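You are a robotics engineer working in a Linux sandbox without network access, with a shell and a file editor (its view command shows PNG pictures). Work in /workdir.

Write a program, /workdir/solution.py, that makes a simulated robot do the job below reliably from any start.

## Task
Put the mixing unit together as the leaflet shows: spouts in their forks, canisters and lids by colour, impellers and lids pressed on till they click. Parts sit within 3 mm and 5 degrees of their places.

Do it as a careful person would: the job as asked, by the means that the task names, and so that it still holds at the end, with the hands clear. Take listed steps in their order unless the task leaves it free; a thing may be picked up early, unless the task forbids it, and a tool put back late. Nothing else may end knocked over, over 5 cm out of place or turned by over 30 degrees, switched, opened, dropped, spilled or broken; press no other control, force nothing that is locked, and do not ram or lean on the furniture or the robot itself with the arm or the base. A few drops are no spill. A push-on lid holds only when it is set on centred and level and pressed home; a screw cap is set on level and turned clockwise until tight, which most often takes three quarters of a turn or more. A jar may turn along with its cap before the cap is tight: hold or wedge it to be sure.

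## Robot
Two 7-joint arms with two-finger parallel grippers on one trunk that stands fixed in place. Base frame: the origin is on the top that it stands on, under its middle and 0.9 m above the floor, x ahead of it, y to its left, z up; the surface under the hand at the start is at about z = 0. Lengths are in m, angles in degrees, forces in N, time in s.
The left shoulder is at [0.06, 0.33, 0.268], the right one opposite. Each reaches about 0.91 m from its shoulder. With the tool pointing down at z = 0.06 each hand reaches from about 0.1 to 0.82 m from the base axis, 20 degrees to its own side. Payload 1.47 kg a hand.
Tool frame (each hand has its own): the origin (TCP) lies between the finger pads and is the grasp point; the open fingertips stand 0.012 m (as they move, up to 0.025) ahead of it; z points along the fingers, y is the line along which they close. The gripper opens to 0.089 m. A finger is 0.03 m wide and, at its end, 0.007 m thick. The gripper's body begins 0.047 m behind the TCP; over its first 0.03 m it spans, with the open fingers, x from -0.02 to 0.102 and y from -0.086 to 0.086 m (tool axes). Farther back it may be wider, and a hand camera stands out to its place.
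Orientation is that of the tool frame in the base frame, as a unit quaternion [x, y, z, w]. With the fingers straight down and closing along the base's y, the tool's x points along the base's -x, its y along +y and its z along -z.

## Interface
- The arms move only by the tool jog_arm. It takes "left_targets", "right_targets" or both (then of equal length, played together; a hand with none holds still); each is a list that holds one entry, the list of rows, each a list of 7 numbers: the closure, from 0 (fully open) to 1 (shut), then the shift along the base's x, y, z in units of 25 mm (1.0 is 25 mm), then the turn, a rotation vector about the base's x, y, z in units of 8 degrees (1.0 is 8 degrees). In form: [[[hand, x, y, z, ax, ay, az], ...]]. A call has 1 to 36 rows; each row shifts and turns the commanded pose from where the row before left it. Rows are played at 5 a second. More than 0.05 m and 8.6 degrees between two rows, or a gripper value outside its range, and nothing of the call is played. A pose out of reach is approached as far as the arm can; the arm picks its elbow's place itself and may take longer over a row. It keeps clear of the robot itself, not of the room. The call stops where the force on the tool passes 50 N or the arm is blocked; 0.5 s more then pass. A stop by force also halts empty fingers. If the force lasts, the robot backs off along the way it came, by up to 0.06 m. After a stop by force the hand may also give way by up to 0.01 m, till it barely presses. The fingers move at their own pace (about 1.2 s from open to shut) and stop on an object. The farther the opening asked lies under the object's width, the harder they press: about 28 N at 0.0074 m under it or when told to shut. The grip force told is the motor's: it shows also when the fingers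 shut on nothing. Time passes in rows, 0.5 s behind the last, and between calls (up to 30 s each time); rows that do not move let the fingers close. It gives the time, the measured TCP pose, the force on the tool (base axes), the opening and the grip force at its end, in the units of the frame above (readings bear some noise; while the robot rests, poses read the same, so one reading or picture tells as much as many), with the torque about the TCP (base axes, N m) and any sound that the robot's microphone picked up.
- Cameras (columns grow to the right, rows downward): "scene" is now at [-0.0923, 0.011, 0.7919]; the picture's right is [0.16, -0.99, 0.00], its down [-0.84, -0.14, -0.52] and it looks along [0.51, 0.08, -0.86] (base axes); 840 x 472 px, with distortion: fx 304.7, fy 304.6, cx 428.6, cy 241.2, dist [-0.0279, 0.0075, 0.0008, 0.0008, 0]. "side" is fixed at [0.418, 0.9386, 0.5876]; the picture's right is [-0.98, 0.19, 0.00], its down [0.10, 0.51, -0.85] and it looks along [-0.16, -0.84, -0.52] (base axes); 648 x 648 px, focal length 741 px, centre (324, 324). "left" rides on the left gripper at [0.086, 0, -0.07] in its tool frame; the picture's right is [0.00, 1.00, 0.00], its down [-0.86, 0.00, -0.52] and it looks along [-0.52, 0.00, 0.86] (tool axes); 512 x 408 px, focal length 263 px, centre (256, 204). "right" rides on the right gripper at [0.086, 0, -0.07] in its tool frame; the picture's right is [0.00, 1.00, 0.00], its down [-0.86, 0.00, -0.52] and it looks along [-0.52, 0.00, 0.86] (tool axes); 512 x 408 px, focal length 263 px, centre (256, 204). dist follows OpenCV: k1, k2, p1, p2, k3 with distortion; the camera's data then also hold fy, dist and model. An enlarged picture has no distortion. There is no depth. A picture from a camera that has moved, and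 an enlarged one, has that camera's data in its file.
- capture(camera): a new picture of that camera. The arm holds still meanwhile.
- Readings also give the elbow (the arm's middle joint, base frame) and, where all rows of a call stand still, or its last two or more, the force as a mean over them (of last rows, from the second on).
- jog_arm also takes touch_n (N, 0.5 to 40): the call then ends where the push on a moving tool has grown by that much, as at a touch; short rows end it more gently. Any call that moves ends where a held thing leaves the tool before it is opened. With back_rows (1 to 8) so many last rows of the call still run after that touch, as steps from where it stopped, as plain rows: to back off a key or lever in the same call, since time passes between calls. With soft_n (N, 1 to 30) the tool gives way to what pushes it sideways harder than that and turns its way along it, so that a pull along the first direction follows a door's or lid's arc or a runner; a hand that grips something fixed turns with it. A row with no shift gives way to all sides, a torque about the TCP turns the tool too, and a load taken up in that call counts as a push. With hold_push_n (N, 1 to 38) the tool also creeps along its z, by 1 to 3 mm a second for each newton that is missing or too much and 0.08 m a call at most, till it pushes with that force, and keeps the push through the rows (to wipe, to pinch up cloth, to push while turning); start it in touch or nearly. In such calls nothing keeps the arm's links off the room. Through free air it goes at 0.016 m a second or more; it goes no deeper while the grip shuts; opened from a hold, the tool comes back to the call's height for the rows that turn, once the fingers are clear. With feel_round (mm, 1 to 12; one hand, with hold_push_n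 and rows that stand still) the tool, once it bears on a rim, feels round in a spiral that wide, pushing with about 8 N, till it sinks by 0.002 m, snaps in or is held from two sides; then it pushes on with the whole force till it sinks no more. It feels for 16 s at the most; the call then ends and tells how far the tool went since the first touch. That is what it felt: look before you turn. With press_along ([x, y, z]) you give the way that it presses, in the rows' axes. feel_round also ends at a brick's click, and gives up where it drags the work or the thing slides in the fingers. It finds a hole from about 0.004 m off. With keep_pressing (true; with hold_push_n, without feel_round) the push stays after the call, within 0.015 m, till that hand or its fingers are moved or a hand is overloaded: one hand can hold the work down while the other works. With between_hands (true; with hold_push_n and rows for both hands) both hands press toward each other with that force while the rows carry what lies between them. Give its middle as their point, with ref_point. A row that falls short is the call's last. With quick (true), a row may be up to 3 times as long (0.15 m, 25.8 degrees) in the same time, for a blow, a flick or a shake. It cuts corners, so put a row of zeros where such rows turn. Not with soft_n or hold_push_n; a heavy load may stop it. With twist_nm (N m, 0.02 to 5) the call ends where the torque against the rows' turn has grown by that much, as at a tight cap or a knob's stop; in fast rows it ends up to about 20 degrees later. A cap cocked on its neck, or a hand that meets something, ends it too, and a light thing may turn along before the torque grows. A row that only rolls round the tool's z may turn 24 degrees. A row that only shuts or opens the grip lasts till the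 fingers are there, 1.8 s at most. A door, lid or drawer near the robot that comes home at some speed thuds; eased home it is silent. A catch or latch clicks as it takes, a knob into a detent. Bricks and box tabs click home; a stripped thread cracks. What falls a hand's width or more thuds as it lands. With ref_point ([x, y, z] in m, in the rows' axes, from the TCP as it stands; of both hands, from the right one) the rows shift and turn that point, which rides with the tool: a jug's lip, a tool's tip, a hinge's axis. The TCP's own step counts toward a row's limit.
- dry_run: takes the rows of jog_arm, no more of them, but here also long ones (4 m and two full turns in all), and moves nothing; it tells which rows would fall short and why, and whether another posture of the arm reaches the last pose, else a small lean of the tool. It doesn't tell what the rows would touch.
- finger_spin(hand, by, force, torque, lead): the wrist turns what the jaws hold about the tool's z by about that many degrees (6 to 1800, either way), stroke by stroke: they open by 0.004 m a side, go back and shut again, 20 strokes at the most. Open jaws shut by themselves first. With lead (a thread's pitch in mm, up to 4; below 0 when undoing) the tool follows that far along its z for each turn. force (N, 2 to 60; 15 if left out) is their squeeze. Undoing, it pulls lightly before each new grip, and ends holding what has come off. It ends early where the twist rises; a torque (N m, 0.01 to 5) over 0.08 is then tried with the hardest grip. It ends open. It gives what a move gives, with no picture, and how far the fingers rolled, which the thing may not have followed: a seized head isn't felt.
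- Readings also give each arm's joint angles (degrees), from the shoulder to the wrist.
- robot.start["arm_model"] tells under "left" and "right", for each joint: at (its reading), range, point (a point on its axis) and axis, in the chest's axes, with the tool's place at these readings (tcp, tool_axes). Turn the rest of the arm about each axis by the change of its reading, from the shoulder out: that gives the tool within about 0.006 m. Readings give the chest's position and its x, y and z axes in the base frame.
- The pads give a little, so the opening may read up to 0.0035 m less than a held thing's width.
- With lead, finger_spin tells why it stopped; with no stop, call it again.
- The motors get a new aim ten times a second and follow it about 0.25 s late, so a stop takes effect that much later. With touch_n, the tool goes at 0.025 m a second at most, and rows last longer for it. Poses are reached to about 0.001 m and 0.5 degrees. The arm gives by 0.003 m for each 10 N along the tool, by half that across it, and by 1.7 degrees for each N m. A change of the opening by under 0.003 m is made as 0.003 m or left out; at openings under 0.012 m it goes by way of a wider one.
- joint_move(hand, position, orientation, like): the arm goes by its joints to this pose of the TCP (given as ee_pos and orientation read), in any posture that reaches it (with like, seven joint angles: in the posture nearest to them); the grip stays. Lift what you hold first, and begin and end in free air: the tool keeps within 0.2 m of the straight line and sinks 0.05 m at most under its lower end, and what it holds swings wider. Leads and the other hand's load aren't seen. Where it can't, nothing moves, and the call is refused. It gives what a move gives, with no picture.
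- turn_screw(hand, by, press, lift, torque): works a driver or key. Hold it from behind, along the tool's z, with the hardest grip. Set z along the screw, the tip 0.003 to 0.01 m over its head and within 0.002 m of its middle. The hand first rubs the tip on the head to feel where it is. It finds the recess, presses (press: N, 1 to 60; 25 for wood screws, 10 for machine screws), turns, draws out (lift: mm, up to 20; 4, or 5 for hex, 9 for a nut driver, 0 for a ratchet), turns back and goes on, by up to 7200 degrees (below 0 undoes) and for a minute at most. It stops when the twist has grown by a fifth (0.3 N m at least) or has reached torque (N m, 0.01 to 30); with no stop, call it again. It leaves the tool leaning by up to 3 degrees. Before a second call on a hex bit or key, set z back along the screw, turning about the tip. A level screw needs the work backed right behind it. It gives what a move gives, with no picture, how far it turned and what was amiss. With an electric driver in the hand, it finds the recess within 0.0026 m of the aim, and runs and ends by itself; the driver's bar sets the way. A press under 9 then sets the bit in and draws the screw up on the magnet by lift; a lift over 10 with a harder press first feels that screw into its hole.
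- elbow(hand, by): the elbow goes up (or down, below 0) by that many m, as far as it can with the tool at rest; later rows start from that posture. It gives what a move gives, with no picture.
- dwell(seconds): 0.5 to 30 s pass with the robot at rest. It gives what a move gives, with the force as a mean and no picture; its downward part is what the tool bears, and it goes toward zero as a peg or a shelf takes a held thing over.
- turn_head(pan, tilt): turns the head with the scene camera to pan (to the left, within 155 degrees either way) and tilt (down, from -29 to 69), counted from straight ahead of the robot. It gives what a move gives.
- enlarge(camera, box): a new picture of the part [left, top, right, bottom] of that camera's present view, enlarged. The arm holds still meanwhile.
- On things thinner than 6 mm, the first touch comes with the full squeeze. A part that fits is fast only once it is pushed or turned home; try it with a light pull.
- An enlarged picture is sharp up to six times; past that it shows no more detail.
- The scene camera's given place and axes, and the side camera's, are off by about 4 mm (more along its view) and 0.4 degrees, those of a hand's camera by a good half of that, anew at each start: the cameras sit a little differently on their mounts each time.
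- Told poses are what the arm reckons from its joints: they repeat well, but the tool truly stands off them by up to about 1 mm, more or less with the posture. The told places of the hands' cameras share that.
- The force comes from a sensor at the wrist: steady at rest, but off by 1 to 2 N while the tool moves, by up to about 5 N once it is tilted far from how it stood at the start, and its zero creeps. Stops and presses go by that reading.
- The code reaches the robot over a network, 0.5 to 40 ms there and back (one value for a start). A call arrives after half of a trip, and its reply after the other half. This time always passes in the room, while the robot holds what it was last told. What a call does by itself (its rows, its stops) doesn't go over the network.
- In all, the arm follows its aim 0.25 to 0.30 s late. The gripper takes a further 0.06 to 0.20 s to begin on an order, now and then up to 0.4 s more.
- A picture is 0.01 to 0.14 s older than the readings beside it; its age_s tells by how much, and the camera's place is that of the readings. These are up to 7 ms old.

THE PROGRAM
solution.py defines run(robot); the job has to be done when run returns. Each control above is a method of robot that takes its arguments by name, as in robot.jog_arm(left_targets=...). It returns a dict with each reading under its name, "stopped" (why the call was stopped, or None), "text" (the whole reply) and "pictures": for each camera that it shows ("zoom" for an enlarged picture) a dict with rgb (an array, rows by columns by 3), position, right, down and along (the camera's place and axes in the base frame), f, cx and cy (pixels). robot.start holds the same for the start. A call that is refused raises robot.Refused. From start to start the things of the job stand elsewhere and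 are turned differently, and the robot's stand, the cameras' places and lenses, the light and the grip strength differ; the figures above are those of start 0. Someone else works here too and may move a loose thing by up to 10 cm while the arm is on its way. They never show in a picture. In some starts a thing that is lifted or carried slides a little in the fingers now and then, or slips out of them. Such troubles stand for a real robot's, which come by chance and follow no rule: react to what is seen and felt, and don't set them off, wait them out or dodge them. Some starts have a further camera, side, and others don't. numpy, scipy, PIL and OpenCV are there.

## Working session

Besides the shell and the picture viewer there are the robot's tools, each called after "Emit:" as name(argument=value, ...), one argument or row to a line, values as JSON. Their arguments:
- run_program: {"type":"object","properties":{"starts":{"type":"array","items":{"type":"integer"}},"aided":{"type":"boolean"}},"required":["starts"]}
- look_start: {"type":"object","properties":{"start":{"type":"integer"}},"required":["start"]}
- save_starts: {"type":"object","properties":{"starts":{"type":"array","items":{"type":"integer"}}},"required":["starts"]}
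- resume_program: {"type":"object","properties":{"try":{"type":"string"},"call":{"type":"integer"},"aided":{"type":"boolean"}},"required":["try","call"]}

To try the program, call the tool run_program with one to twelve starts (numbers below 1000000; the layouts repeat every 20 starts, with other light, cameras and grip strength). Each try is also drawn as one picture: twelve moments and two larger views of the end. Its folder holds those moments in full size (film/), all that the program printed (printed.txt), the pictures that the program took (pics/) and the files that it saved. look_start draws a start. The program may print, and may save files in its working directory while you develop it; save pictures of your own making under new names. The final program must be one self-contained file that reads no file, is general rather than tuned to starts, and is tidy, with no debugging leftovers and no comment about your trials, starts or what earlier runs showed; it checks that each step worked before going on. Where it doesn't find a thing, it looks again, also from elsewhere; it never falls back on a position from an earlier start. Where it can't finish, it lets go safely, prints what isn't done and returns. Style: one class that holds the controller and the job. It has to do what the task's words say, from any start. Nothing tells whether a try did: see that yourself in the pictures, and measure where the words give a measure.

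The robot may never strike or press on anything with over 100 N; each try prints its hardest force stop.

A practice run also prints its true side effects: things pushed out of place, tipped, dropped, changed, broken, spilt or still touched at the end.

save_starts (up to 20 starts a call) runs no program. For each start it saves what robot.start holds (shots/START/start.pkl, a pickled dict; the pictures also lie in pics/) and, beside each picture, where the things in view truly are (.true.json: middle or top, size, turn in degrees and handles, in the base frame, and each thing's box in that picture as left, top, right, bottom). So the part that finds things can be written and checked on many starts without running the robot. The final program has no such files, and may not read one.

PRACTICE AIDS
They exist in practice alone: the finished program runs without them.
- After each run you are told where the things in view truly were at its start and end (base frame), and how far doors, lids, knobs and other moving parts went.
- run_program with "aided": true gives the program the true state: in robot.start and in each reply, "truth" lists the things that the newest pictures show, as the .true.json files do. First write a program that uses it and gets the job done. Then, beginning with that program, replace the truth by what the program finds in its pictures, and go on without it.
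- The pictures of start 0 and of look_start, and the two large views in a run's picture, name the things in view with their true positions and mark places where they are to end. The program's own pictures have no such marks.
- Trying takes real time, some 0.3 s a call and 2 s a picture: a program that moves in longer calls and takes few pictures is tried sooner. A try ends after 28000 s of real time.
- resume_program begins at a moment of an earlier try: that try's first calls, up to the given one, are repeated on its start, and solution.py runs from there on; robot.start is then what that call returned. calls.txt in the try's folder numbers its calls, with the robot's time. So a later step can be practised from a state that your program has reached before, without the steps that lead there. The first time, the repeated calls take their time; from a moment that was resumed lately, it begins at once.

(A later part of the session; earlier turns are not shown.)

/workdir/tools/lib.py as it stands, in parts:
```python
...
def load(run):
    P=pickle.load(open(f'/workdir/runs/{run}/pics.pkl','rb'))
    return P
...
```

```bash
cd /workdir && sed -n 1,330p src/z_job.py
```

```text
# -------------------------------------------------------------------------------------- the job

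class Assembler:
    """The controller and the job. A step that doesn't work raises RuntimeError."""

    def __init__(self, robot):
        self.robot = robot
        self.state = robot.start
        self.aim = {hand: self.tool(hand) for hand in HANDS}
        self.opening = dict.fromkeys(HANDS, FULL_GAP)
        self.parked = dict.fromkeys(HANDS, False)
        self.correction = dict.fromkeys(HANDS, np.eye(4))
        self.base, self.chassis, self.leaflet = make_robot_base(), make_chassis(), make_leaflet()
        self.parts = make_parts(self.chassis)
        self.trays = []
        self.shunned = []
        self.hand = None
        self.held = None
        self.hold = None
        self.clicked = False

    # ---------------------------------------------------------------------------------- readings

    def tool(self, hand=None):
        hand = hand or self.hand
        pose = shift(*self.state[f"{hand}_ee_pos"])
        pose[:3, :3] = Rotation.from_quat(self.state[f"{hand}_orientation"]).as_matrix()
        return pose

    def gap(self):
        return self.state[f"{self.hand}_finger_gap"]

    def force(self):
        return np.array(self.state[f"{self.hand}_wrist_force"])

    def others(self, *left_out):
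        """All things whose places are known, but for those named."""
        things = [self.base, self.chassis, self.leaflet, *self.parts]
        return [item for item in things if item.pose is not None and not any(item is x for x in left_out)]

    def lost(self):
        return [part for part in self.parts if part.pose is None]

    def floor(self, point):
        return TRAY_FLOOR * (clearance(point, self.trays) < 0)

    def put(self, item, pose):
        """Notes where a thing is. What is mounted on it goes along."""
        for part in self.parts:
            if part.mounted and part.below is item:
                self.put(part, pose @ inverse(item.pose) @ part.pose)
        item.pose = pose
        if item is self.held:
            self.hold = inverse(self.tool()) @ pose

    # ------------------------------------------------------------------------------------ moving

    def rows(self, poses, length=0.045, angle=8.2):
        """Rows that lead the working hand from its aim through the poses, and the pose after each."""
        rows, passed = [], [self.aim[self.hand]]
        for pose in poses:
            start = passed[-1]
            step = pose[:3, 3] - start[:3, 3]
            swing = Rotation.from_matrix(pose[:3, :3] @ start[:3, :3].T).as_rotvec(degrees=True)
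            count = int(max(np.linalg.norm(step) / length, np.linalg.norm(swing) / angle)) + 1
            row = np.r_[1 - self.opening[self.hand] / FULL_GAP, step / count / 0.025, swing / count / 8]
            rows += [row.tolist()] * count
            passed += [between(start, pose, (i + 1) / count) for i in range(count)]
        return rows, passed[1:]

    def move(self, poses, loaded=False, **options):
        """Moves the working hand through the poses. Tells whether a touch, if asked for, ended it.

        Under load the arm gives, so that the hand is not expected to arrive."""
        rows, passed = self.rows(poses, 0.005 if options else 0.045)
        self.parked[self.hand] = False
        for first in range(0, len(rows), 36):
            self.state = self.robot.jog_arm(**{f"{self.hand}_targets": [rows[first:first + 36]]}, **options)
            tool, goal, stopped = self.tool(), passed[first:first + 36][-1], self.state["stopped"]
            astray = distance(tool, goal) > 0.004 and not loaded
            self.aim[self.hand] = tool if stopped or astray else between(goal, tool, 0 if loaded else 0.3)
            self.clicked |= any(sound in str(self.state.get("heard")) for sound in ("snap", "click"))
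            if self.held:
                self.held.pose = tool @ self.hold
                if self.gap() < self.held.width / 1000 - 0.006:
                    self.held = None
                    raise RuntimeError("it slipped out of the fingers")
            if stopped and "as much as was asked" in stopped:
                return True
            if stopped or astray:
                raise RuntimeError(stopped or "the arm fell short")
        return False

    def push(self, limit, done):
        """Pushes down, giving way sideways, till done() or up to a force; then takes the push off."""
        rest, first = self.force(), self.tool()
        for _ in range(10):
            *sideways, against = self.force() - rest
            if done() or against > limit - 3 or distance(first, self.tool()) > 0.012:
                break
            step = shift(*0.0002 * np.array(sideways), -min(0.004, 0.0003 * (limit - against)))
            self.move([step @ self.aim[self.hand]], loaded=True)
        self.move([shift(*(self.tool() - first)[:3, 3]) @ first], loaded=True)

    def set_opening(self, opening):
        self.opening[self.hand] = min(opening, FULL_GAP)
        self.move([self.aim[self.hand]], loaded=True)

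    def route(self, end):
        """Poses that take the working hand, with its load, to the end pose over all that is known."""
        start = self.aim[self.hand]
        wound = SIDE[self.hand] * self.state[f"{self.hand}_joint angles"][6]
        twist = wound + wrap(polar(self.hand, start)[2] - wound)
        points = hand_points(max(self.gap(), self.opening[self.hand]))
        if self.held:
            points = np.r_[points, apply(self.hold, self.held.bulk)]
        others = self.others(self.held, self.base)
        wanted = min(0.02, clearance(apply(end, points), others).min() - 0.002)
        for height in np.arange(min(start[2, 3], end[2, 3], 0.3), 0.36, 0.015):
            first, last = (shift(z=max(0, height - pose[2, 3])) @ pose for pose in (start, end))
            poses = sweep(self.hand, first, twist, last)
            swept = apply_each(poses, points)
            if swept[..., 2].min() > 0.08 and clearance(swept, others).min() > wanted:
                break
        return poses + [end]

    def travel(self, end):
        self.move(self.route(end))

    def passes(self, poses):
        """Whether the working hand can go through the poses."""
        reply = self.robot.dry_run(**{f"{self.hand}_targets": [self.rows(poses, 1, 90)[0]]})
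        return not any("fall short" in key for key in reply)

    def reaches(self, *poses):
        """Whether the working hand can travel to the first pose and go on through the others."""
        way = self.route(poses[0])
        return self.passes([*way[:-2:2], *way[-2:], *poses[1:]])

    def lift(self):
        """Backs the hand off along its axis. A held part goes straight up first, if the arm allows."""
        aim = self.aim[self.hand]
        way = [shift(z=0.015) @ aim, shift(z=0.015) @ aim @ shift(z=0.015 - HOVER)]
        self.move(way if self.held and self.passes(way) else [aim @ shift(z=-HOVER)])

    def park(self, hand):
        if not self.parked[hand]:
            self.hand, self.opening[hand] = hand, FULL_GAP
            self.travel(shift(*SHOULDER[hand], 0.3) @ turn("z", 60 * SIDE[hand]) @ shift(0.38)
                        @ turn("z", -80 * SIDE[hand]) @ DOWN)
            self.parked[hand] = True

    def use(self, hand):
        """Makes this the working hand, with its elbow up and the other hand out of its way."""
        self.park(HANDS[hand == "left"])
        self.hand = hand
        sag = ELBOW_HEIGHT - self.state[f"{hand}_elbow"][2]
        if sag > 0.05:
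            self.state = self.robot.elbow(hand=hand, by=sag)
            self.aim[hand] = self.tool()

    # ----------------------------------------------------------------------------------- looking

    def look(self, camera=None, points=None, spread=0.95):
        """A view that takes in the points, or else spread focal lengths to each side."""
        camera = camera or self.hand
        whole = make_view(self.robot.start["pictures"][camera])
        middle, half = whole.centre, spread * whole.f * whole.size / whole.size[0]
        if points is not None:
            whole.pose = self.tool(camera) @ CAMERA
            pixels = project(whole, points).clip(0, whole.size)
            middle = (pixels.min(0) + pixels.max(0)) / 2
            half = whole.size * np.clip(np.max((np.ptp(pixels, axis=0) + 40) / whole.size), 0.3, 1) / 2
        middle = np.clip(middle, half, whole.size - half)
        box = np.r_[middle - half, middle + half].round().astype(int).tolist()
        view = make_view(self.robot.enlarge(camera=camera, box=box)["pictures"]["zoom"])
        if camera in HANDS:
            view.pose = self.tool() @ CAMERA @ self.correction[camera]
            view.screens = [SimpleNamespace(model=finger_screen(self.gap()), pose=self.tool())]
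        return view

    def look_at(self, item, *more):
        """A view that takes in the thing with some room around it, and any more points."""
        return self.look(points=np.concatenate([apply(item.pose, item.bulk + 0.012 * np.sign(item.bulk)), *more]))

    def face(self, point, reach, twists):
        """Points the hand's camera at a point from that far away, at the first twist that is possible."""
        bearing = polar(self.hand, shift(*point))[1]
        for twist in twists:
            tool = turn("z", bearing + twist) @ DOWN
            tool = shift(*point - apply(tool @ CAMERA, (0, 0, reach))) @ tool
            roomy = clearance(apply(tool, hand_points(FULL_GAP)), self.others(self.held)).min() > 0.025
            if roomy and polar(self.hand, tool)[0] > 0.2 and self.reaches(tool):
                self.travel(tool)
                return True
        return False

    def assembly(self, item):
        """A thing as it is seen, the chassis along with its parts, and the other things that may hide it."""
        group = [item] + [part for part in self.parts[1:] if part.mounted and item is self.chassis]
        return SimpleNamespace(**dict(vars(item), model=joined(group))), self.others(*group)

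    def track(self, view, item, radius=0.011):
        """Measures a thing that is near where it was last seen. Tells whether it is there."""
        spin = 3 * bool(item.repeat)
        still, free = leeway((5, 5, 0), (0, 0, spin)), leeway((5, 5, 5), (4, 4, spin), item.pose)
        if item is self.held:
            tool, spin, radius = self.tool(), 1.9 * (item.kind == "chamber"), 0.022
            still, free = leeway((0.2, 0.3, 0), (0, 0, spin), tool), leeway((4, 0.3, 4), (0.3, 2, spin), tool)
            cases = [(free, np.outer(range(-item.swing, item.swing + 1, 4), tool[:3, 1]))]
        elif item is self.chassis or item.mounted:
            cases = [(still, [])]
        else:
            still = still if tilt(item.pose) < 1 else free
            cases = [(still, []), (free, np.outer(range(10, item.repeat, 10), item.pose[:3, 2]))]
        whole, screens = self.assembly(item)
        score, pose = follow(view, whole, radius, still, cases, screens)
        if item.spout and not item.mounted:
            turned = by_spout(view, item, pose, screens)
            if turned[:3, 0] @ pose[:3, 0] < 0.98:
                score, pose = refine(view, item, turned, still, screens)
        if score > 0.33:
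            self.put(item, pose)
        return score > 0.33

    def spot(self, view, item, place=None, radius=0.25):
        """Looks for a thing around a place, or where it was. Tells whether it was found."""
        place = item.pose[:3, 3] if place is None else place
        score, pose = discover(view, *self.assembly(item), shift(z=self.floor(place)), place, radius)
        if score < item.sure:
            return False
        sight = view.pose[:3, 3] - apply(pose, item.spot)
        self.put(item, shift(*sight * (self.floor(pose[:3, 3]) - pose[2, 3]) / sight[2]) @ pose)
        return True

    def confirm(self, view, item):
        """Makes sure of the chassis or of a part that is mounted on it."""
        if not self.track(view, item):
            self.spot(view, self.chassis)
            raise RuntimeError("the chassis is not where it was")

    def note_trays(self, view):
        """Takes the trays' outlines from the view, unless an earlier one showed clearly more of them."""
        for tray in find_trays(view, self.others(*self.parts)):
            same = [clearance(tray.pose[:3, 3], [old]) < 0.03 for old in self.trays]
            if all(tray.area > 0.9 * old.area for old in itertools.compress(self.trays, same)):
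                self.trays = [tray, *itertools.compress(self.trays, np.logical_not(same))]

    def overview(self):
        """Finds the chassis, the leaflet and the trays with the head's camera."""
        for hand in HANDS:
            self.park(hand)
        self.trays, seen = [], False
        for pan, down in ((0, 56), (20, 62), (-20, 62), (0, 45)):
            self.state = self.robot.turn_head(pan=pan, tilt=down)
            view = self.look("scene", spread=0.72)
            if self.leaflet.pose is None:
                self.spot(view, self.leaflet, (0.4, 0, 0), 0.7)
            seen = seen or self.spot(view, self.chassis, (0.4, 0, 0), 0.7)
            self.note_trays(view)
            if seen and len(self.trays) > 1 and self.leaflet.pose is not None:
                break
        if not (seen and self.trays):
            raise RuntimeError("the chassis and the trays are not to be seen")

    def calibrate(self, hand):
        """Finds how a hand's camera truly sits, from views of the chassis from three sides."""
        self.use(hand)
        views, seen = [], []
        for twist in -SIDE[self.hand] * np.array([100, 0, -100]):
            if self.face(apply(self.chassis.pose, (0, 0, 0.085)), 0.26, twist * np.array([1, 0.7, 1.3, 0.4])):
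                view = self.look_at(self.chassis)
                if self.track(view, self.chassis, 0.025) or self.spot(view, self.chassis):
                    views.append(view)
                    seen.append(self.chassis.pose)
        if len(views) < 2:
            raise RuntimeError("the chassis is not where it was")
        score, correction, pose = camera_error(views, self.chassis, seen, self.others(self.chassis))
        if score < 0.27:
            raise RuntimeError("the views of the chassis don't agree")
        self.correction[self.hand] = self.correction[self.hand] @ correction
        self.put(self.chassis, pose)

    def scan(self, place, reach, twist, doubtful):
        """Looks down on a place. Makes sure of the doubtful things in view, and looks for lost parts."""
        self.use(min(HANDS, key=lambda hand: polar(hand, shift(*place))[0] + 0.12 * (hand != self.hand)))
        self.opening[self.hand] = FULL_GAP
        if not self.face(place, reach, SIDE[self.hand] * (twist + np.array([0, 40, -40, 80, -80]))):
            return doubtful
        view = self.look()
        shown = [in_frame(view, apply(item.pose, item.corners)).all() for item in doubtful]
        for item in itertools.compress(doubtful, shown):
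            if item is self.chassis:
                self.confirm(view, item)
            elif not self.track(view, item):
                item.pose = None
        self.note_trays(view)
        for part in sorted(self.lost(), key=lambda part: -part.height):
            if part.below.pose is not None:
                self.spot(view, part, place)
        return [item for item, seen in zip(doubtful, shown) if not seen]

    def stocktake(self, *places):
        """Looks at the places, then at the trays from one side after another, till no part is lost."""
        doubtful = [item for item in self.others(self.base, self.leaflet) if places and not item.mounted]
        for place in places:
            doubtful = self.scan(place, 0.33, 0, doubtful)
        for reach, twist in ((0.36, 0), (0.3, -80), (0.3, 80)):
            for tray in sorted(self.trays, key=lambda tray: -SIDE[self.hand] * tray.pose[1, 3]):
                if self.lost():
                    doubtful = self.scan(tray.pose[:3, 3], reach, twist, doubtful)

    # ---------------------------------------------------------------------------------- planning

    def room(self, part, tools, opening):
        """For each tool pose, how far the hand is from touching anything but the part."""
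        points = apply_each(tools, hand_points(opening))
        return np.min([clearance(points, self.others(part, self.base)), points[..., 2] + 0.002,
                       clearance(points, [self.base]) - 0.025], axis=(0, 2))

    def shuns(self, hand, tool):
        """Whether a tool pose is much like one that has already failed."""
        return any(hand == other and distance(bad, tool) < 0.012 and np.abs(bad - tool).max() < 0.19
                   for other, bad in self.shunned)

    def costs(self, hand, part, tools, play):
        """How awkward each tool pose is with that much play beside the part; infinite if impossible."""
        room = self.room(part, tools, part.width / 1000 + 2 * play)
```

```bash
cd /workdir && sed -n 330,580p src/z_job.py; cat tools/devhook.py tools/hu.py tools/lib.py
```

```text
        room = self.room(part, tools, part.width / 1000 + 2 * play)
        cramp = np.where(room < play / 3 - 0.001, np.inf, (np.clip(0.012 - room, 0, 1) / 0.006) ** 2)
        return cramp + [strain(hand, tool) + 40 * self.shuns(hand, tool) for tool in tools]

    def seatings(self, hand, part, grip):
        """The ways to seat a part with this grip, as (cost, hand, tool pose)."""
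        tools = shift(z=part.drop) @ alike(part, part.below.pose @ part.seat) @ grip
        blind = [abs(wrap(heading(tool) - heading(self.chassis.pose))) / 80 for tool in tools]
        return [(cost, hand, tool) for cost, tool in zip(self.costs(hand, part, tools, 0.0015) + blind, tools)]

    def takings(self, part, poses):
        """The ways to take the part at each pose. A grip that can't seat it as well costs extra."""
        options = []
        for hand, (grip, cost) in itertools.product(HANDS, grips(part)):
            cost += min(30, *(option[0] for option in self.seatings(hand, part, grip))) + 0.5 * (hand != self.hand)
            options.append([(cost + more, hand, tool)
                            for more, tool in zip(self.costs(hand, part, poses @ grip, PLAY), poses @ grip)])
        return list(zip(*options))

    def choose(self, options, opening=None):
        """The tool pose of the cheapest option that its hand reaches, or None. That hand then works."""
        earlier, self.shunned = self.shunned, []
        for cost, hand, tool in sorted(options, key=lambda option: option[0]):
            if cost < np.inf and len(self.shunned) < 50 and not self.shuns(hand, tool):
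                self.use(hand)
                if not self.held and abs(self.gap() - opening) > 0.003:
                    self.set_opening(opening)
                if self.reaches(tool @ shift(z=-HOVER), tool):
                    break
                self.shunned.append((hand, tool))
        else:
            tool = None
        self.shunned += earlier
        return tool

    # ------------------------------------------------------------------------------------ taking

    def approach(self, part):
        """Takes a hand to just short of the part, and returns the tool's pose for gripping it."""
        for _ in range(3):
            planned = part.pose
            pick = self.choose(itertools.chain(*self.takings(part, alike(part, planned))), part.width / 1000 + 2 * PLAY)
            if pick is None:
                raise RuntimeError("no hand can take it where it lies")
            self.shunned.append((self.hand, pick))
            self.travel(pick @ shift(z=-HOVER))
            if not self.track(self.look_at(part), part):
                break
            if misfit(part, planned) < 0.01:
                return part.pose @ inverse(planned) @ pick
        raise RuntimeError("it is not where it was")

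    def take(self, part):
        pick = self.approach(part)
        self.move([pick @ shift(z=0.02 - HOVER), pick], touch_n=5)
        if distance(self.tool(), pick) > 0.005:
            raise RuntimeError("something is in the fingers' way")
        self.set_opening(0)
        if abs(self.gap() - part.width / 1000) > 0.004 or not self.track(self.look_at(part), part, 0.004):
            self.let_go(max(PLAY, (part.width / 1000 + PLAY - self.gap()) / 2))
            raise RuntimeError("the fingers did not close on it")
        self.held, self.hold = part, inverse(self.tool()) @ part.pose
        self.lift()

    def let_go(self, play):
        self.held = None
        self.set_opening(self.gap() + 2 * play)
        self.move([self.aim[self.hand] @ shift(z=-0.045)])

    def free_places(self, part):
        """Where the part can stand for a while: on a tray or, for the long pan, across an empty bay."""
        if part.kind == "pan":
            return np.array([self.chassis.pose @ at(-64, y, 124.1) @ turn("z", angle)
                             for y in (-50, 50) for angle in (-90, 90)])
        steps = range(-120, 121, 20)
        places = np.array([shift(z=TRAY_FLOOR) @ tray.pose @ at(x, y) @ turn("z", angle) for tray, x, y, angle
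                           in itertools.product(self.trays, steps, steps, range(0, 360, 30))])
        places = places[clearance(apply_each(places, part.bulk), self.trays).max(1) < -0.018]
        places = places[clearance(apply_each(places, part.bulk), self.others(part)).min(1) > 0.012]
        return places[::len(places) // 200 + 1]

    def set_down(self, part):
        """Stands the held part where it can be taken with a better grip."""
        places = self.free_places(part)
        tools = places @ inverse(self.hold)
        costs = self.costs(self.hand, part, tools, 0.004)
        costs += [min(option[0] for option in options) for options in self.takings(part, places)]
        tool = self.choose((cost, self.hand, tool) for cost, tool in zip(costs, tools))
        if tool is None:
            raise RuntimeError("there is no place to set it down")
        place = tool @ self.hold
        self.travel(shift(z=0.03) @ tool @ shift(z=-0.04))
        view = self.look()
        self.track(view, part)
        if part.kind == "pan":
            self.confirm(view, self.chassis)
        tool = place @ inverse(self.hold)
        self.move([shift(z=0.02) @ tool, shift(z=-0.008) @ tool], touch_n=3)
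        self.let_go(0.004)

    # ---------------------------------------------------------------------------------- mounting

    def over(self, seat, height):
        """The tool's pose that holds the part that high above its seat."""
        return shift(z=height) @ self.held.below.pose @ seat @ inverse(self.hold)

    def height_over(self, seat):
        return (self.tool() - self.over(seat, 0))[2, 3]

    def bring(self, part, seat):
        """Carries the part to just above its seat, seen to be in line with it."""
        top = max(apply(item.pose, item.corners)[:, 2].max() for item in self.others(part, self.base, self.leaflet))
        self.travel(self.over(seat, max(top + 0.015 - (part.below.pose @ seat)[2, 3], 0.05)))
        view = self.look()
        if not self.track(view, part):
            raise RuntimeError("it has turned in the fingers")
        self.confirm(view, part.below)
        for _ in range(4):
            goal = self.over(seat, 0.02)
            if self.move([goal], touch_n=6):
                raise RuntimeError("something is in its way")
            view = self.look_at(part, apply(part.below.pose @ seat, 0.05 * np.r_[np.eye(3), -np.eye(3)]))
            if not (self.track(view, part, 0.008) and self.track(view, part.below, 0.004)):
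                raise RuntimeError("it can't be seen over its seat")
            if distance(self.over(seat, 0.02), goal) < 0.003:
                return
        raise RuntimeError("it keeps shifting in the fingers")

    def insert(self, part, seat):
        """Lowers the part by touch till it, or the fingers, can go no lower. Off a rim, it feels around."""
        heights = np.arange(0.018, -0.0041, -0.0005)
        way = np.array([self.over(seat, height) for height in heights])
        lowest = np.flatnonzero(self.room(part, way, self.gap()) > 0.0004).max(initial=0)
        if heights[lowest] > part.drop + 0.003:
            raise RuntimeError("the fingers are in its way")
        rest = max(heights[lowest], part.click)
        self.clicked = False
        for offset in ((0, 0), (2, 0), (-2, 0), (0, 1.5), (0, -1.5), (4, 0), (-4, 0)):
            aside = at(*turn("z", heading(way[0]))[:2, :2] @ offset)
            self.move([aside @ way[0], aside @ way[lowest]], touch_n=4)
            self.push(10, lambda: self.height_over(seat) < rest + 0.0015)
            if self.height_over(seat) < rest + 0.0028:
                return
            self.move([aside @ way[0]])
        raise RuntimeError("it does not go onto its seat")

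    def press(self, part):
        """Presses the part home with the tips of the shut fingers."""
        top = apply(part.pose, (0, 0, part.height + fingertip(0)))
        tool = shift(*top) @ turn("z", heading(self.tool())) @ DOWN
        self.set_opening(0)
        self.move([shift(z=0.012) @ tool])
        self.move([shift(z=-0.004) @ tool], touch_n=3)
        self.push(41 if part.click else 8, lambda: self.clicked)
        proud = (self.tool() - tool + part.pose - part.below.pose @ part.seat)[2, 3]
        self.move([shift(z=0.04) @ tool])
        self.proud = proud
        if not (self.clicked if part.click else abs(proud) < 0.002):
            raise RuntimeError("it does not go home")

    def seated(self, part):
        """Whether the part, as last seen, stands on its seat."""
        return not self.held and misfit(part, part.below.pose @ part.seat) < 0.003 + 0.05 * part.radius + part.click

    def fetch(self, part):
        """Takes the part, anew if need be, in a grip that can seat it. Returns its pose on what it will rest on."""
        for _ in range(4):
            if not self.held:
                self.take(part)
            tool = self.choose(self.seatings(self.hand, part, inverse(self.hold)))
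            if tool is not None:
                return inverse(part.below.pose) @ shift(z=-part.drop) @ tool @ self.hold
            self.set_down(part)
        raise RuntimeError("no grip serves to seat it")

    def mount(self, part):
        if part.pose is None:
            raise RuntimeError("it is not to be seen")
        home = self.clicked = False
        if not self.seated(part):
            seat = self.fetch(part)
            self.bring(part, seat)
            self.insert(part, seat)
            home = self.clicked if part.click else self.height_over(seat) < 0.0028
            self.let_go(0.0016 if part.kind == "pan" else 0.004)
            part.pose = part.below.pose @ seat
            if not (self.track(self.look_at(part), part, 0.004) and self.seated(part)):
                raise RuntimeError("it is not on its seat")
        if not home and (part.drop or part.click):
            self.press(part)
        part.mounted, part.pose = True, part.below.pose @ part.seat
        self.shunned = []

    # ------------------------------------------------------------------------------ the whole job

    def recover(self, part, regrasp):
        """Lifts the hand clear and, unless it goes on holding the part, finds out where things are now."""
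        if self.tool()[2, 3] < 0.25:
            self.lift()
        if self.held and regrasp:
            self.set_down(part)
        if part is None:
            self.overview()
        elif not self.held:
            self.stocktake(*(apply(item.pose, item.spot) for item in (self.chassis, part) if item.pose is not None))

    def persist(self, step, part=None, attempts=6):
        """Does a step, starting it afresh after each setback."""
        for attempt in range(attempts):
            try:
                if attempt:
                    self.recover(part, attempt % 2 == 0)
                return step()
            except (RuntimeError, self.robot.Refused) as setback:
                print(f"{part.name if part else 'survey'}: {setback}")
        raise RuntimeError("too many setbacks")

    def withdraw(self):
        """Stands down what is still held, on a tray or else right where it is, and takes the hand clear."""
        if self.held:
            try:
                self.lift()
                self.set_down(self.held)
            except RuntimeError:
                if self.held:
                    self.move([shift(z=-self.held.pose[2, 3]) @ self.tool()], touch_n=3, loaded=True)
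                    self.let_go(PLAY)
        self.park(self.hand)

    def run(self):
        try:
            self.persist(self.overview)
            for hand in HANDS:
                self.persist(lambda: self.calibrate(hand))
            self.persist(self.stocktake)
            for part in self.parts:
                self.persist(lambda: self.mount(part), part)
        except RuntimeError:
            print("Not mounted:", ", ".join(part.name for part in self.parts if not part.mounted))
        try:
            self.withdraw()
        except (RuntimeError, self.robot.Refused) as setback:
            print(f"The hand is not clear: {setback}")


def run(robot):
    Assembler(robot).run()


# ---- DEV HOOKS
import pickle, time, traceback
_LOG=open('log.txt','w'); _PICS=[]; _A=[None]
def _log(*a): print(*a,file=_LOG,flush=True)
def _f(T): 
    t=to_twist(T); return '['+' '.join(f'{v:.1f}' for v in np.r_[t[:3]*1000,np.degrees(t[3:])])+']'
def _p(T): return f'({T[0,3]*1000:.1f},{T[1,3]*1000:.1f},{T[2,3]*1000:.1f} h{heading(T):.1f} t{min(tilt(T),180-tilt(T)):.1f})'
class _Robot:
    def __init__(s,r): s._r=r; s.start=r.start; s.Refused=r.Refused; s.n=0
    def __getattr__(s,name):
        def call(**k):
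            s.n+=1
            try: r=getattr(s._r,name)(**k)
            except Exception as e: _log(f'  #{s.n}',name,'REFUSED',e); raise
            A=_A[0]; h=A.hand
            known=('ee_pos','orientation','wrist_','finger_','joint angles','elbow','chest','head pan','pictures','text','time','stopped','truth','joints allow','taken','mean force')
            ex={a:b for a,b in r.items() if not any(w in a for w in known)}
            o={a:(len(b[0]) if 'targets' in a else b) for a,b in k.items()}
            if 'time' in r and h: _log(f'  #{s.n} t{r["time"]}',name,*[f'{a}={b}' for a,b in o.items()],np.round(np.array(r[h+'_ee_pos'])*1000,1).tolist(),'F',r[h+'_wrist_force'],'g',r[h+'_finger_gap'],'J',np.round(r[h+'_joint angles']).astype(int).tolist(),(r['stopped'] or '').replace('the force on the tool changed by as much as was asked','TOUCH')[:150].split('; the commanded')[0],ex or '')
            elif name=='dry_run' and any('short' in a for a in ex): _log(f'  #{s.n} dry',str(ex)[:260])
            return r
        return call
_follow,_discover=follow,discover
_depth=[0]
def follow(view,item,*a):
    r=_follow(view,item,*a)
    _log(f'    reg {item.name} {r[0]:.2f} d',_f(inverse(item.pose)@r[1])); _PICS[view.k]['fits'].append((item.name,r[0],r[1]))
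    return r
def discover(view,item,*a,**k):
    _depth[0]+=1; t=time.process_time(); r=_discover(view,item,*a,**k); _depth[0]-=1
    if r[0]>0.25: _log(f'    disc {item.name} {r[0]:.2f}',_p(r[1]),f'{time.process_time()-t:.1f}s'); _PICS[view.k]['fits'].append((item.name,r[0],r[1]))
    return r
class _Dev(Assembler):
    def look(s,camera=None,*a,**k):
        v=super().look(camera,*a,**k); v.k=len(_PICS); cam=camera or s.hand
        _PICS.append(dict(n=s.robot.n,cam=cam,pose=v.pose,f=v.f,centre=v.centre,tool=s.tool(),gap=s.gap(),things={i.name:i.pose for i in s.others()},fits=[],held=s.held.name if s.held else None,step=s._step))
        _log(f'  #{s.robot.n} pic {v.k} {cam} f{v.f:.0f}'); return v
def _wrap(name):
    def f(s,*a,**k):
        lab=name+' '+' '.join(x.name for x in a if hasattr(x,'name')); _log(lab.upper() if name=='mount' else ' '+lab,s.hand); s._step=lab
        try: r=getattr(Assembler,name)(s,*a,**k)
        except RuntimeError as e:
            if not hasattr(e,'logged'): _log(' !!',e); e.logged=1
            raise
        if name=='approach': _log('    pick',s.hand,_p(r),'polar',np.round(polar(s.hand,r),2))
        if name=='calibrate': _log('    corr',_f(s.correction[s.hand]),'chassis',_p(s.chassis.pose))
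        if name=='insert': _log('    height',round(s.height_over(a[1])*1000,2))
        if name=='press': _log('    proud',round(getattr(s,'proud',0)*1000,2))
        return r
    setattr(_Dev,name,f)
for _n in 'stocktake overview calibrate scan approach take bring insert let_go check mount press recover set_down find right_up hand_over'.split():
    if hasattr(Assembler,_n): _wrap(_n)
def run(robot):
    t=time.time(); _A[0]=A=_Dev(_Robot(robot)); A._step=''
    try: A.run()
    except Exception: _log(traceback.format_exc()); print('CRASH')
    finally:
        pickle.dump(_PICS,open('pics.pkl','wb')); _log('END mounted',sum(p.mounted for p in A.parts),'sim',A.state['time'],'real',round(time.time()-t),'cpu',round(time.process_time()))
# hu.py "start:name:k,k,k" ... : clumps + tumble on recorded views
from lib import *
import os
ims=[];labs=[]
for a in sys.argv[1:]:
    r,name,ks=a.split(':'); V=[runview(r,int(k)) for k in ks.split(',')]; views=[v[0] for v in V]; it=THINGS[name]
    scr=[t for n,t in V[-1][1].items() if n!=name]; place=np.mean([apply(v.pose,(0,0,0.33)) for v in views],0)
    t=time.time(); C=clumps(views,it,scr,place); print(a,f'{time.time()-t:.1f}s',*[str((c*1000).round().astype(int).tolist()) for c in C[:5]],len(C)); R=[]
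    for c in C[:int(os.environ.get('N',2))]:
        t=time.time(); R.append(tumble(views,it,scr,c)); print(f'  {R[-1][0]:.0f} {R[-1][1]:.2f}',(R[-1][2][:3,3]*1000).round(),f'tilt {tilt(R[-1][2]):.0f} {time.time()-t:.1f}s')
    e,s,p=best(R)
    for v in views:
        sc=min(2,0.13/it.radius*metres_per_pixel(v,p[:3,3])*600); im=overlay(v,[(it.model,p)],sc,200); c=(project(v,p[:3,3])*sc).astype(int).clip(0,np.array(im.shape[1::-1])); im=np.pad(im,((120,120),(120,120),(0,0)))
        ims.append(im[c[1]:c[1]+240,c[0]:c[0]+240]); labs.append(f'{r} {name} {s:.2f} t{tilt(p):.0f}')
mont(ims,6,'/workdir/tmp/m.png',1,labs)
import pickle,sys,glob,json,time,os
sys.path.insert(0,'/workdir/tools')
for _f in sorted(glob.glob('/workdir/src/[a-y]_*.py')): exec(compile(open(_f).read(),_f,'exec'))
from pm import mont
np.set_printoptions(suppress=True,precision=2,linewidth=160)
def toolpose(st,h):
    T=shift(*st[h+'_ee_pos']); T[:3,:3]=Rotation.from_quat(st[h+'_orientation']).as_matrix(); return T
def overlay(view,items,sc=1,count=600):
    im=cv2.resize(np.clip(view.rgb,0,255).astype(np.uint8),None,fx=sc,fy=sc,interpolation=cv2.INTER_CUBIC)
    for k,(m,T) in enumerate(items):
        p=outline(view,m,T,[SimpleNamespace(model=it[0],pose=it[1]) for j,it in enumerate(items) if j!=k],count).points
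        for u in (project(view,p)+0.5)*sc-0.5: 
            x,y=int(round(u[0])),int(round(u[1])); im[y,x]=(255,0,255)
            if sc>1.2: im[y:y+2,x:x+2]=(255,0,255)
    return im
KIND={'mixer chassis':lambda:make_chassis(),'mixer drip pan':make_pan,'blue whipper chamber':make_chamber,'white mixer funnel':make_funnel,'black steam cover':make_cover,
 'green tea canister':lambda:make_canister('green'),'brown coffee canister':lambda:make_canister('brown'),'red impeller':make_impeller,'green canister lid':lambda:make_lid('green'),'brown canister lid':lambda:make_lid('brown')}
_M={}
import copy
def true_items(truth):
    out=[]
    for t in truth:
        if t['name'] not in KIND: continue
        if t['name'] not in _M: _M[t['name']]=KIND[t['name']]()
        it=copy.copy(_M[t['name']]); it.name=t['name']
        back={'chamber':0.0205,'canister':0.0245}.get(it.kind,0)
        it.pose=shift(t['centre'][0],t['centre'][1],t['foot_top_z'][0])@turn('z',t['yaw']-90)@shift(-back)
        out.append(it)
    return out
def load(run):
    P=pickle.load(open(f'/workdir/runs/{run}/pics.pkl','rb'))
    return P
def alltruth(P,upto=None):
    T={}
    for p in P[:upto]:
        for t in p.get('truth',[]): T[t['name'],tuple(t['centre'])]=t
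    return list(T.values())
def hview(p,corr=np.eye(4)):
    v=make_view(p); v.pose=v.pose@corr
    if p['cam'] in HANDS: v.screens=[SimpleNamespace(model=finger_screen(p['st'][p['cam']+'_finger_gap']),pose=toolpose(p['st'],p['cam']))]
    return v
_C=make_chassis(); THINGS={t.name:t for t in [make_robot_base(),_C,make_leaflet(),*make_parts(_C)]}
def rundir(r): return sorted(glob.glob(f'/workdir/runs/*_start{r}'))[-1] if str(r).isdigit() else f'/workdir/runs/{r}'
def runview(r,k):
    d=rundir(r); m=pickle.load(open(d+'/pics.pkl','rb'))[k]
    rgb=cv2.imread(sorted(glob.glob(d+'/pics/*_zoom.png'))[k])[...,::-1].astype(np.float32)
    v=SimpleNamespace(rgb=cv2.GaussianBlur(rgb,(0,0),0.7),pose=m['pose'],f=m['f'],centre=m['centre'],size=np.array(rgb.shape[1::-1]),layers={},screens=[],dim=m.get('dim',0))
    if m['cam'] in HANDS: v.screens=[SimpleNamespace(model=finger_screen(m['gap']),pose=m['tool'])]
    T={}
    for n,p in m['things'].items(): T[n]=copy.copy(THINGS[n]); T[n].pose=p
    return v,T,m
def tw(T): t=to_twist(T); return np.r_[t[:3]*1000,np.degrees(t[3:])]
def layout(i):
    T={}
    for f in glob.glob(f'/workdir/shots/{i}/pics/*.true.json'):
        for t in json.load(open(f))['things']: T[(t['name'],tuple(t['centre']))]=t
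    return true_items(T.values())
```

```bash
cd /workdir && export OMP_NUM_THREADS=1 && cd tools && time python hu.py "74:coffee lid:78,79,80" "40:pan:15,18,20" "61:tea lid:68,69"
```

```text
74:coffee lid:78,79,80 1.8s [417, 27, 218] [401, 55, 162] [437, 15, 258] [313, 59, 66] [357, 51, 146] 12
  76 0.82 [406.  35. 187.] tilt 2 6.8s
  57 0.69 [405.  35. 186.] tilt 2 7.6s
40:pan:15,18,20 1.9s [297, 38, 54] [265, 18, 114] [437, -30, 58] [293, -22, 166] [333, -2, 110] 12
  -0 0.20 [269.  58.  50.] tilt 91 7.9s
  -2 0.29 [264.  48. 128.] tilt 171 7.4s
61:tea lid:68,69 1.6s [419, -103, 38] [439, -91, 78] [447, -79, 122] [383, -123, 18] [459, -71, 166] 12
  62 0.78 [ 409. -114.   21.] tilt 170 5.1s
  60 0.76 [ 415. -112.   24.] tilt 169 5.0s
real	0m45.961s
user	0m45.994s
sys	0m1.103s
```

View /workdir/tmp/m.png

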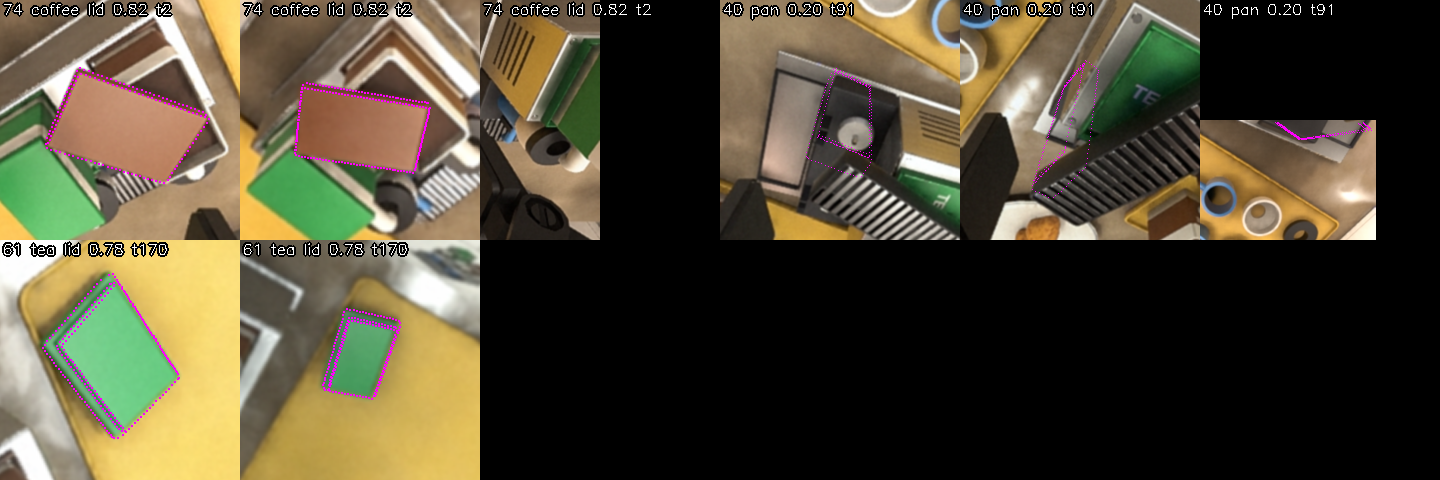

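```bash
cd /workdir && export OMP_NUM_THREADS=1 && python - <<'E'
import json,glob,pickle,collections
import numpy as np
D=collections.defaultdict(list)
for i in range(20):
    T={}
    for f in glob.glob(f'shots/{i}/pics/*.true.json'):
        for t in json.load(open(f))['things']: T[(t['name'],tuple(t.get('centre',t.get('top',[]))))]=t
    for t in T.values(): D[t['name']].append(t)
for n,L in D.items():
    if len(L)<15 or 'tray' in n: print(n,len(L),L[0].get('size'),max((t.get('foot_top_z') or [0,0])[1] for t in L),end=' | ')
s=pickle.load(open('shots/0/start.pkl','rb'))
print()
m=s['arm_model']['left']
print(m.keys() if hasattr(m,'keys') else m)
for k,v in m.items(): print(k,v)
E
```

```text
samosa 9 [0.057, 0.053, 0.055] 0.059 | yellow draining tray 13 [0.27, 0.3, 0.012] 0.012 | snack plate 1 [0.2, 0.19, 0.022] 0.022 | 
dict_keys(['at', 'range', 'point', 'axis', 'slides', 'tcp', 'tool_axes'])
at [82.54, -24.78, -49.48, 120.01, -19.07, 77.47, -139.94]
range [[-175.0, 175.0], [-116.0, 118.0], [-175.0, 175.0], [-3.0, 181.0], [-175.0, 175.0], [-95.0, 178.0], [-175.0, 175.0]]
point [[0.06, 0.33, 0.0], [0.06, 0.33, 0.0], [0.0441, 0.4518, 0.2661], [0.0877, 0.4262, 0.2804], [0.3718, 0.2199, 0.2771], [0.3718, 0.2199, 0.2771], [0.4298, 0.171, 0.18]]
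axis [[0.0, 0.0, -1.0], [0.9915, 0.1298, 0.0], [0.0544, -0.4155, -0.9079], [0.5547, 0.7687, -0.3186], [-0.7462, 0.6289, 0.2183], [0.6445, 0.7646, 0.0004], [0.0008, -0.0012, 1.0]]
slides [False, False, False, False, False, False, False]
tcp [0.4297, 0.1712, 0.0302]
tool_axes [[-1.0, 0.0012, 0.0008], [0.0012, 1.0, 0.0012], [-0.0008, 0.0012, -1.0]]
```

```bash
cd /workdir && cat tools/build.sh tools/sum.sh tools/bf.sh tools/lg.sh tools/ed.py tools/t6.py tools/show.py; ls runs | tail -3; ls runs/022_start79; du -sh runs
```

```text
#!/bin/bash
# build.sh [final]: concatenates src into solution.py (with dev hooks unless 'final')
cd /workdir
if [ "$1" = final ]; then cat src/*.py > solution.py; else cat src/*.py tools/devhook.py $1 > solution.py; fi
python -c "
import solution
solution.make_parts(solution.make_chassis()); solution.make_robot_base(); print('built')"; rm -rf __pycache__
#!/bin/bash
# sum.sh runprefix: setbacks and end line per start
for d in /workdir/runs/$1_*; do echo "== ${d##*start} $(tail -1 $d/log.txt) | $(grep -v '^Not mounted' $d/printed.txt | cut -c1-70 | uniq -c | sed 's/^ *//' | head -${2:-7} | tr '\n' ';')"; done
#!/bin/bash
# bf.sh start nth before after: log around the nth setback
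/workdir/tools/lg.sh $1 . 100000 > /tmp/l.txt; n=$(grep -n '!!' /tmp/l.txt | sed -n ${2:-1}p | cut -d: -f1); echo "== $1"; sed -n "$((n-${3:-12})),$((n+${4:-0}))p" /tmp/l.txt
#!/bin/bash
# lg.sh start [from-pattern] [lines]: compact log (J=1 keeps joints, Q=1 drops plain moves)
d=$(ls -d /workdir/runs/*_start$1 2>/dev/null | tail -1); [ -z "$d" ] && d=/workdir/runs/$1
j='s/ J \[[^]]*\]//'; [ -n "$J" ] && j=''
q=''; [ -n "$Q" ] && q='/^  #[0-9]+ t[0-9.]+ r[0-9]+ \[[^a-eh-zA-EG-Z]*$/d'
sed -E "s/jog_arm (left|right)_targets=/r/; s/, /,/g; s/ +$//; s/stopped in row [0-9]+ \((left|right) hand\): //; $j" $d/log.txt | sed -E "$q" | grep -m1 -A${3:-60} -E "${2:-.}" | cut -c1-${W:-150}
def sub(f,*pairs):
    f='/workdir/'+f; s=open(f).read()
    for a,b in pairs:
        assert s.count(a)==1,(s.count(a),a)
        s=s.replace(a,b)
    open(f,'w').write(s)
import re
def fn(f,name,new):
    """replace the def called name (any indent) by new"""
    f='/workdir/'+f; s=open(f).read()
    m=list(re.finditer(r'^( *)def '+name+r'\(.*\n(?:(?:\1 +.*)?\n)*?(?=\n*(?:^(?!\1 )[ ]*\S|\Z))',s,re.M))
    assert len(m)>=1,name
    m=m[0]; open(f,'w').write(s[:m.start()]+(new.strip('\n')+'\n' if new.strip() else '')+(s[m.end():] if new.strip() else s[m.end():].lstrip('\n')))
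# offline: plan costs for all layouts from truth, relay places
from lib import *
exec(open('/workdir/src/z_job.py').read())
NAME={'pan':'mixer drip pan','impeller':'red impeller','chamber':'blue whipper chamber','funnel':'white mixer funnel','cover':'black steam cover','tea canister':'green tea canister','coffee canister':'brown coffee canister','tea lid':'green canister lid','coffee lid':'brown canister lid'}
def setup(i):
    st=pickle.load(open(f'/workdir/shots/{i}/start.pkl','rb')); A=Assembler(SimpleNamespace(start=st)); L=layout(i); A.hand='left'
    A.chassis.pose=[t for t in L if t.kind=='chassis'][0].pose
    for p in A.parts:
        c=[t for t in L if t.name==NAME.get(p.name,NAME.get(p.kind))]
        if c: p.pose=c[0].pose; L=[t for t in L if t is not c[0]]
    cov=max((p.pose[:3,3] for p in A.parts if p.kind=='funnel'),key=lambda x:x[1]); dx=round((cov[0]-0.293)/0.05)*0.05; dy=round((cov[1]+0.075)/0.05)*0.05
    A.trays=[SimpleNamespace(pose=shift(0.28+dx,y+dy),solids=[solid(150,135,-500,500)]) for y in (-0.16,0.38)]
    A.leaflet.pose=shift(0.555+dx,-0.18+dy)@turn('z',180)
    return A
class Stop(Exception): pass
if __name__=='__main__':
  for i in map(int,sys.argv[1:]):
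    A=setup(i); out=[]
    for p in A.parts:
        if p.pose is not None:
            t=time.time(); c,h,tool=min(itertools.chain(*A.takings(p,alike(p,p.pose))),key=lambda o:o[0]); out.append(f'{c:.0f}{h[0]}'); A.hand=h
            if c>30:
                A.held=p; A.hold=inverse(tool)@p.pose
                def ch(o):
                    c,h,tl=min(o,key=lambda x:x[0]); out.append(f'[relay {c:.1f} {tw(p.pose)[[0,1,5]].round()}->{tw(tl@A.hold)[[0,1,5]].round()} {time.time()-t:.1f}s]'); raise Stop
                A.choose=ch
                try: A.set_down(p)
                except Stop: pass
                A.held=None
        p.pose=p.below.pose@p.seat; p.mounted=True
    print(i,*out,flush=True)
from lib import *
# show.py cols scale run:k[,k..] ...   (overlay of fitted things; suffix r = raw)
ims=[];labs=[]
for a in sys.argv[3:]:
    r,ks=a.split(':')
    for k in ks.split(','):
        v,T,m=runview(r,int(k.rstrip('r')))
        F={n:(s,p) for n,s,p in m['fits']} if not k.endswith('r') else {}
        ims.append(overlay(v,[(THINGS[n].model,p) for n,(s,p) in F.items()],float(sys.argv[2]),450)); labs.append(f"{r}:{k} {m['step']}")
mont(ims,int(sys.argv[1]),'/workdir/tmp/m.png',1,labs)
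022_start75
022_start77
022_start79
calls.txt
film
film.png
log.txt
pics
pics.pkl
printed.txt
solution.py
1.2G	runs
```

View /workdir/start0/pics/000_side.png

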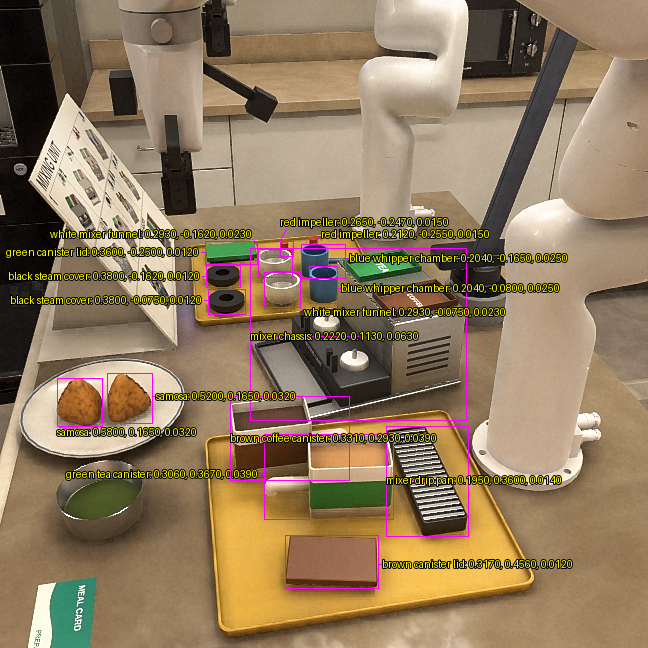

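```bash
cd /workdir && wc -l src/*.py && diff <(cat tmp/src_022/z_job.py) src/z_job.py | head -20; ls tools/drop.py 2>&1; for i in 0 3 7 13; do python - <<E
import pickle
s=pickle.load(open('shots/$i/start.pkl','rb')); print(list(s['pictures']))
E
done
```

```text
  152 src/a_geometry.py
  293 src/b_models.py
  434 src/c_vision.py
  576 src/z_job.py
 1455 total
ls: cannot access 'tools/drop.py': No such file or directory
['scene', 'right', 'left', 'side']
['scene', 'right', 'left', 'side']
['scene', 'right', 'left', 'side']
['scene', 'right', 'left', 'side']
```

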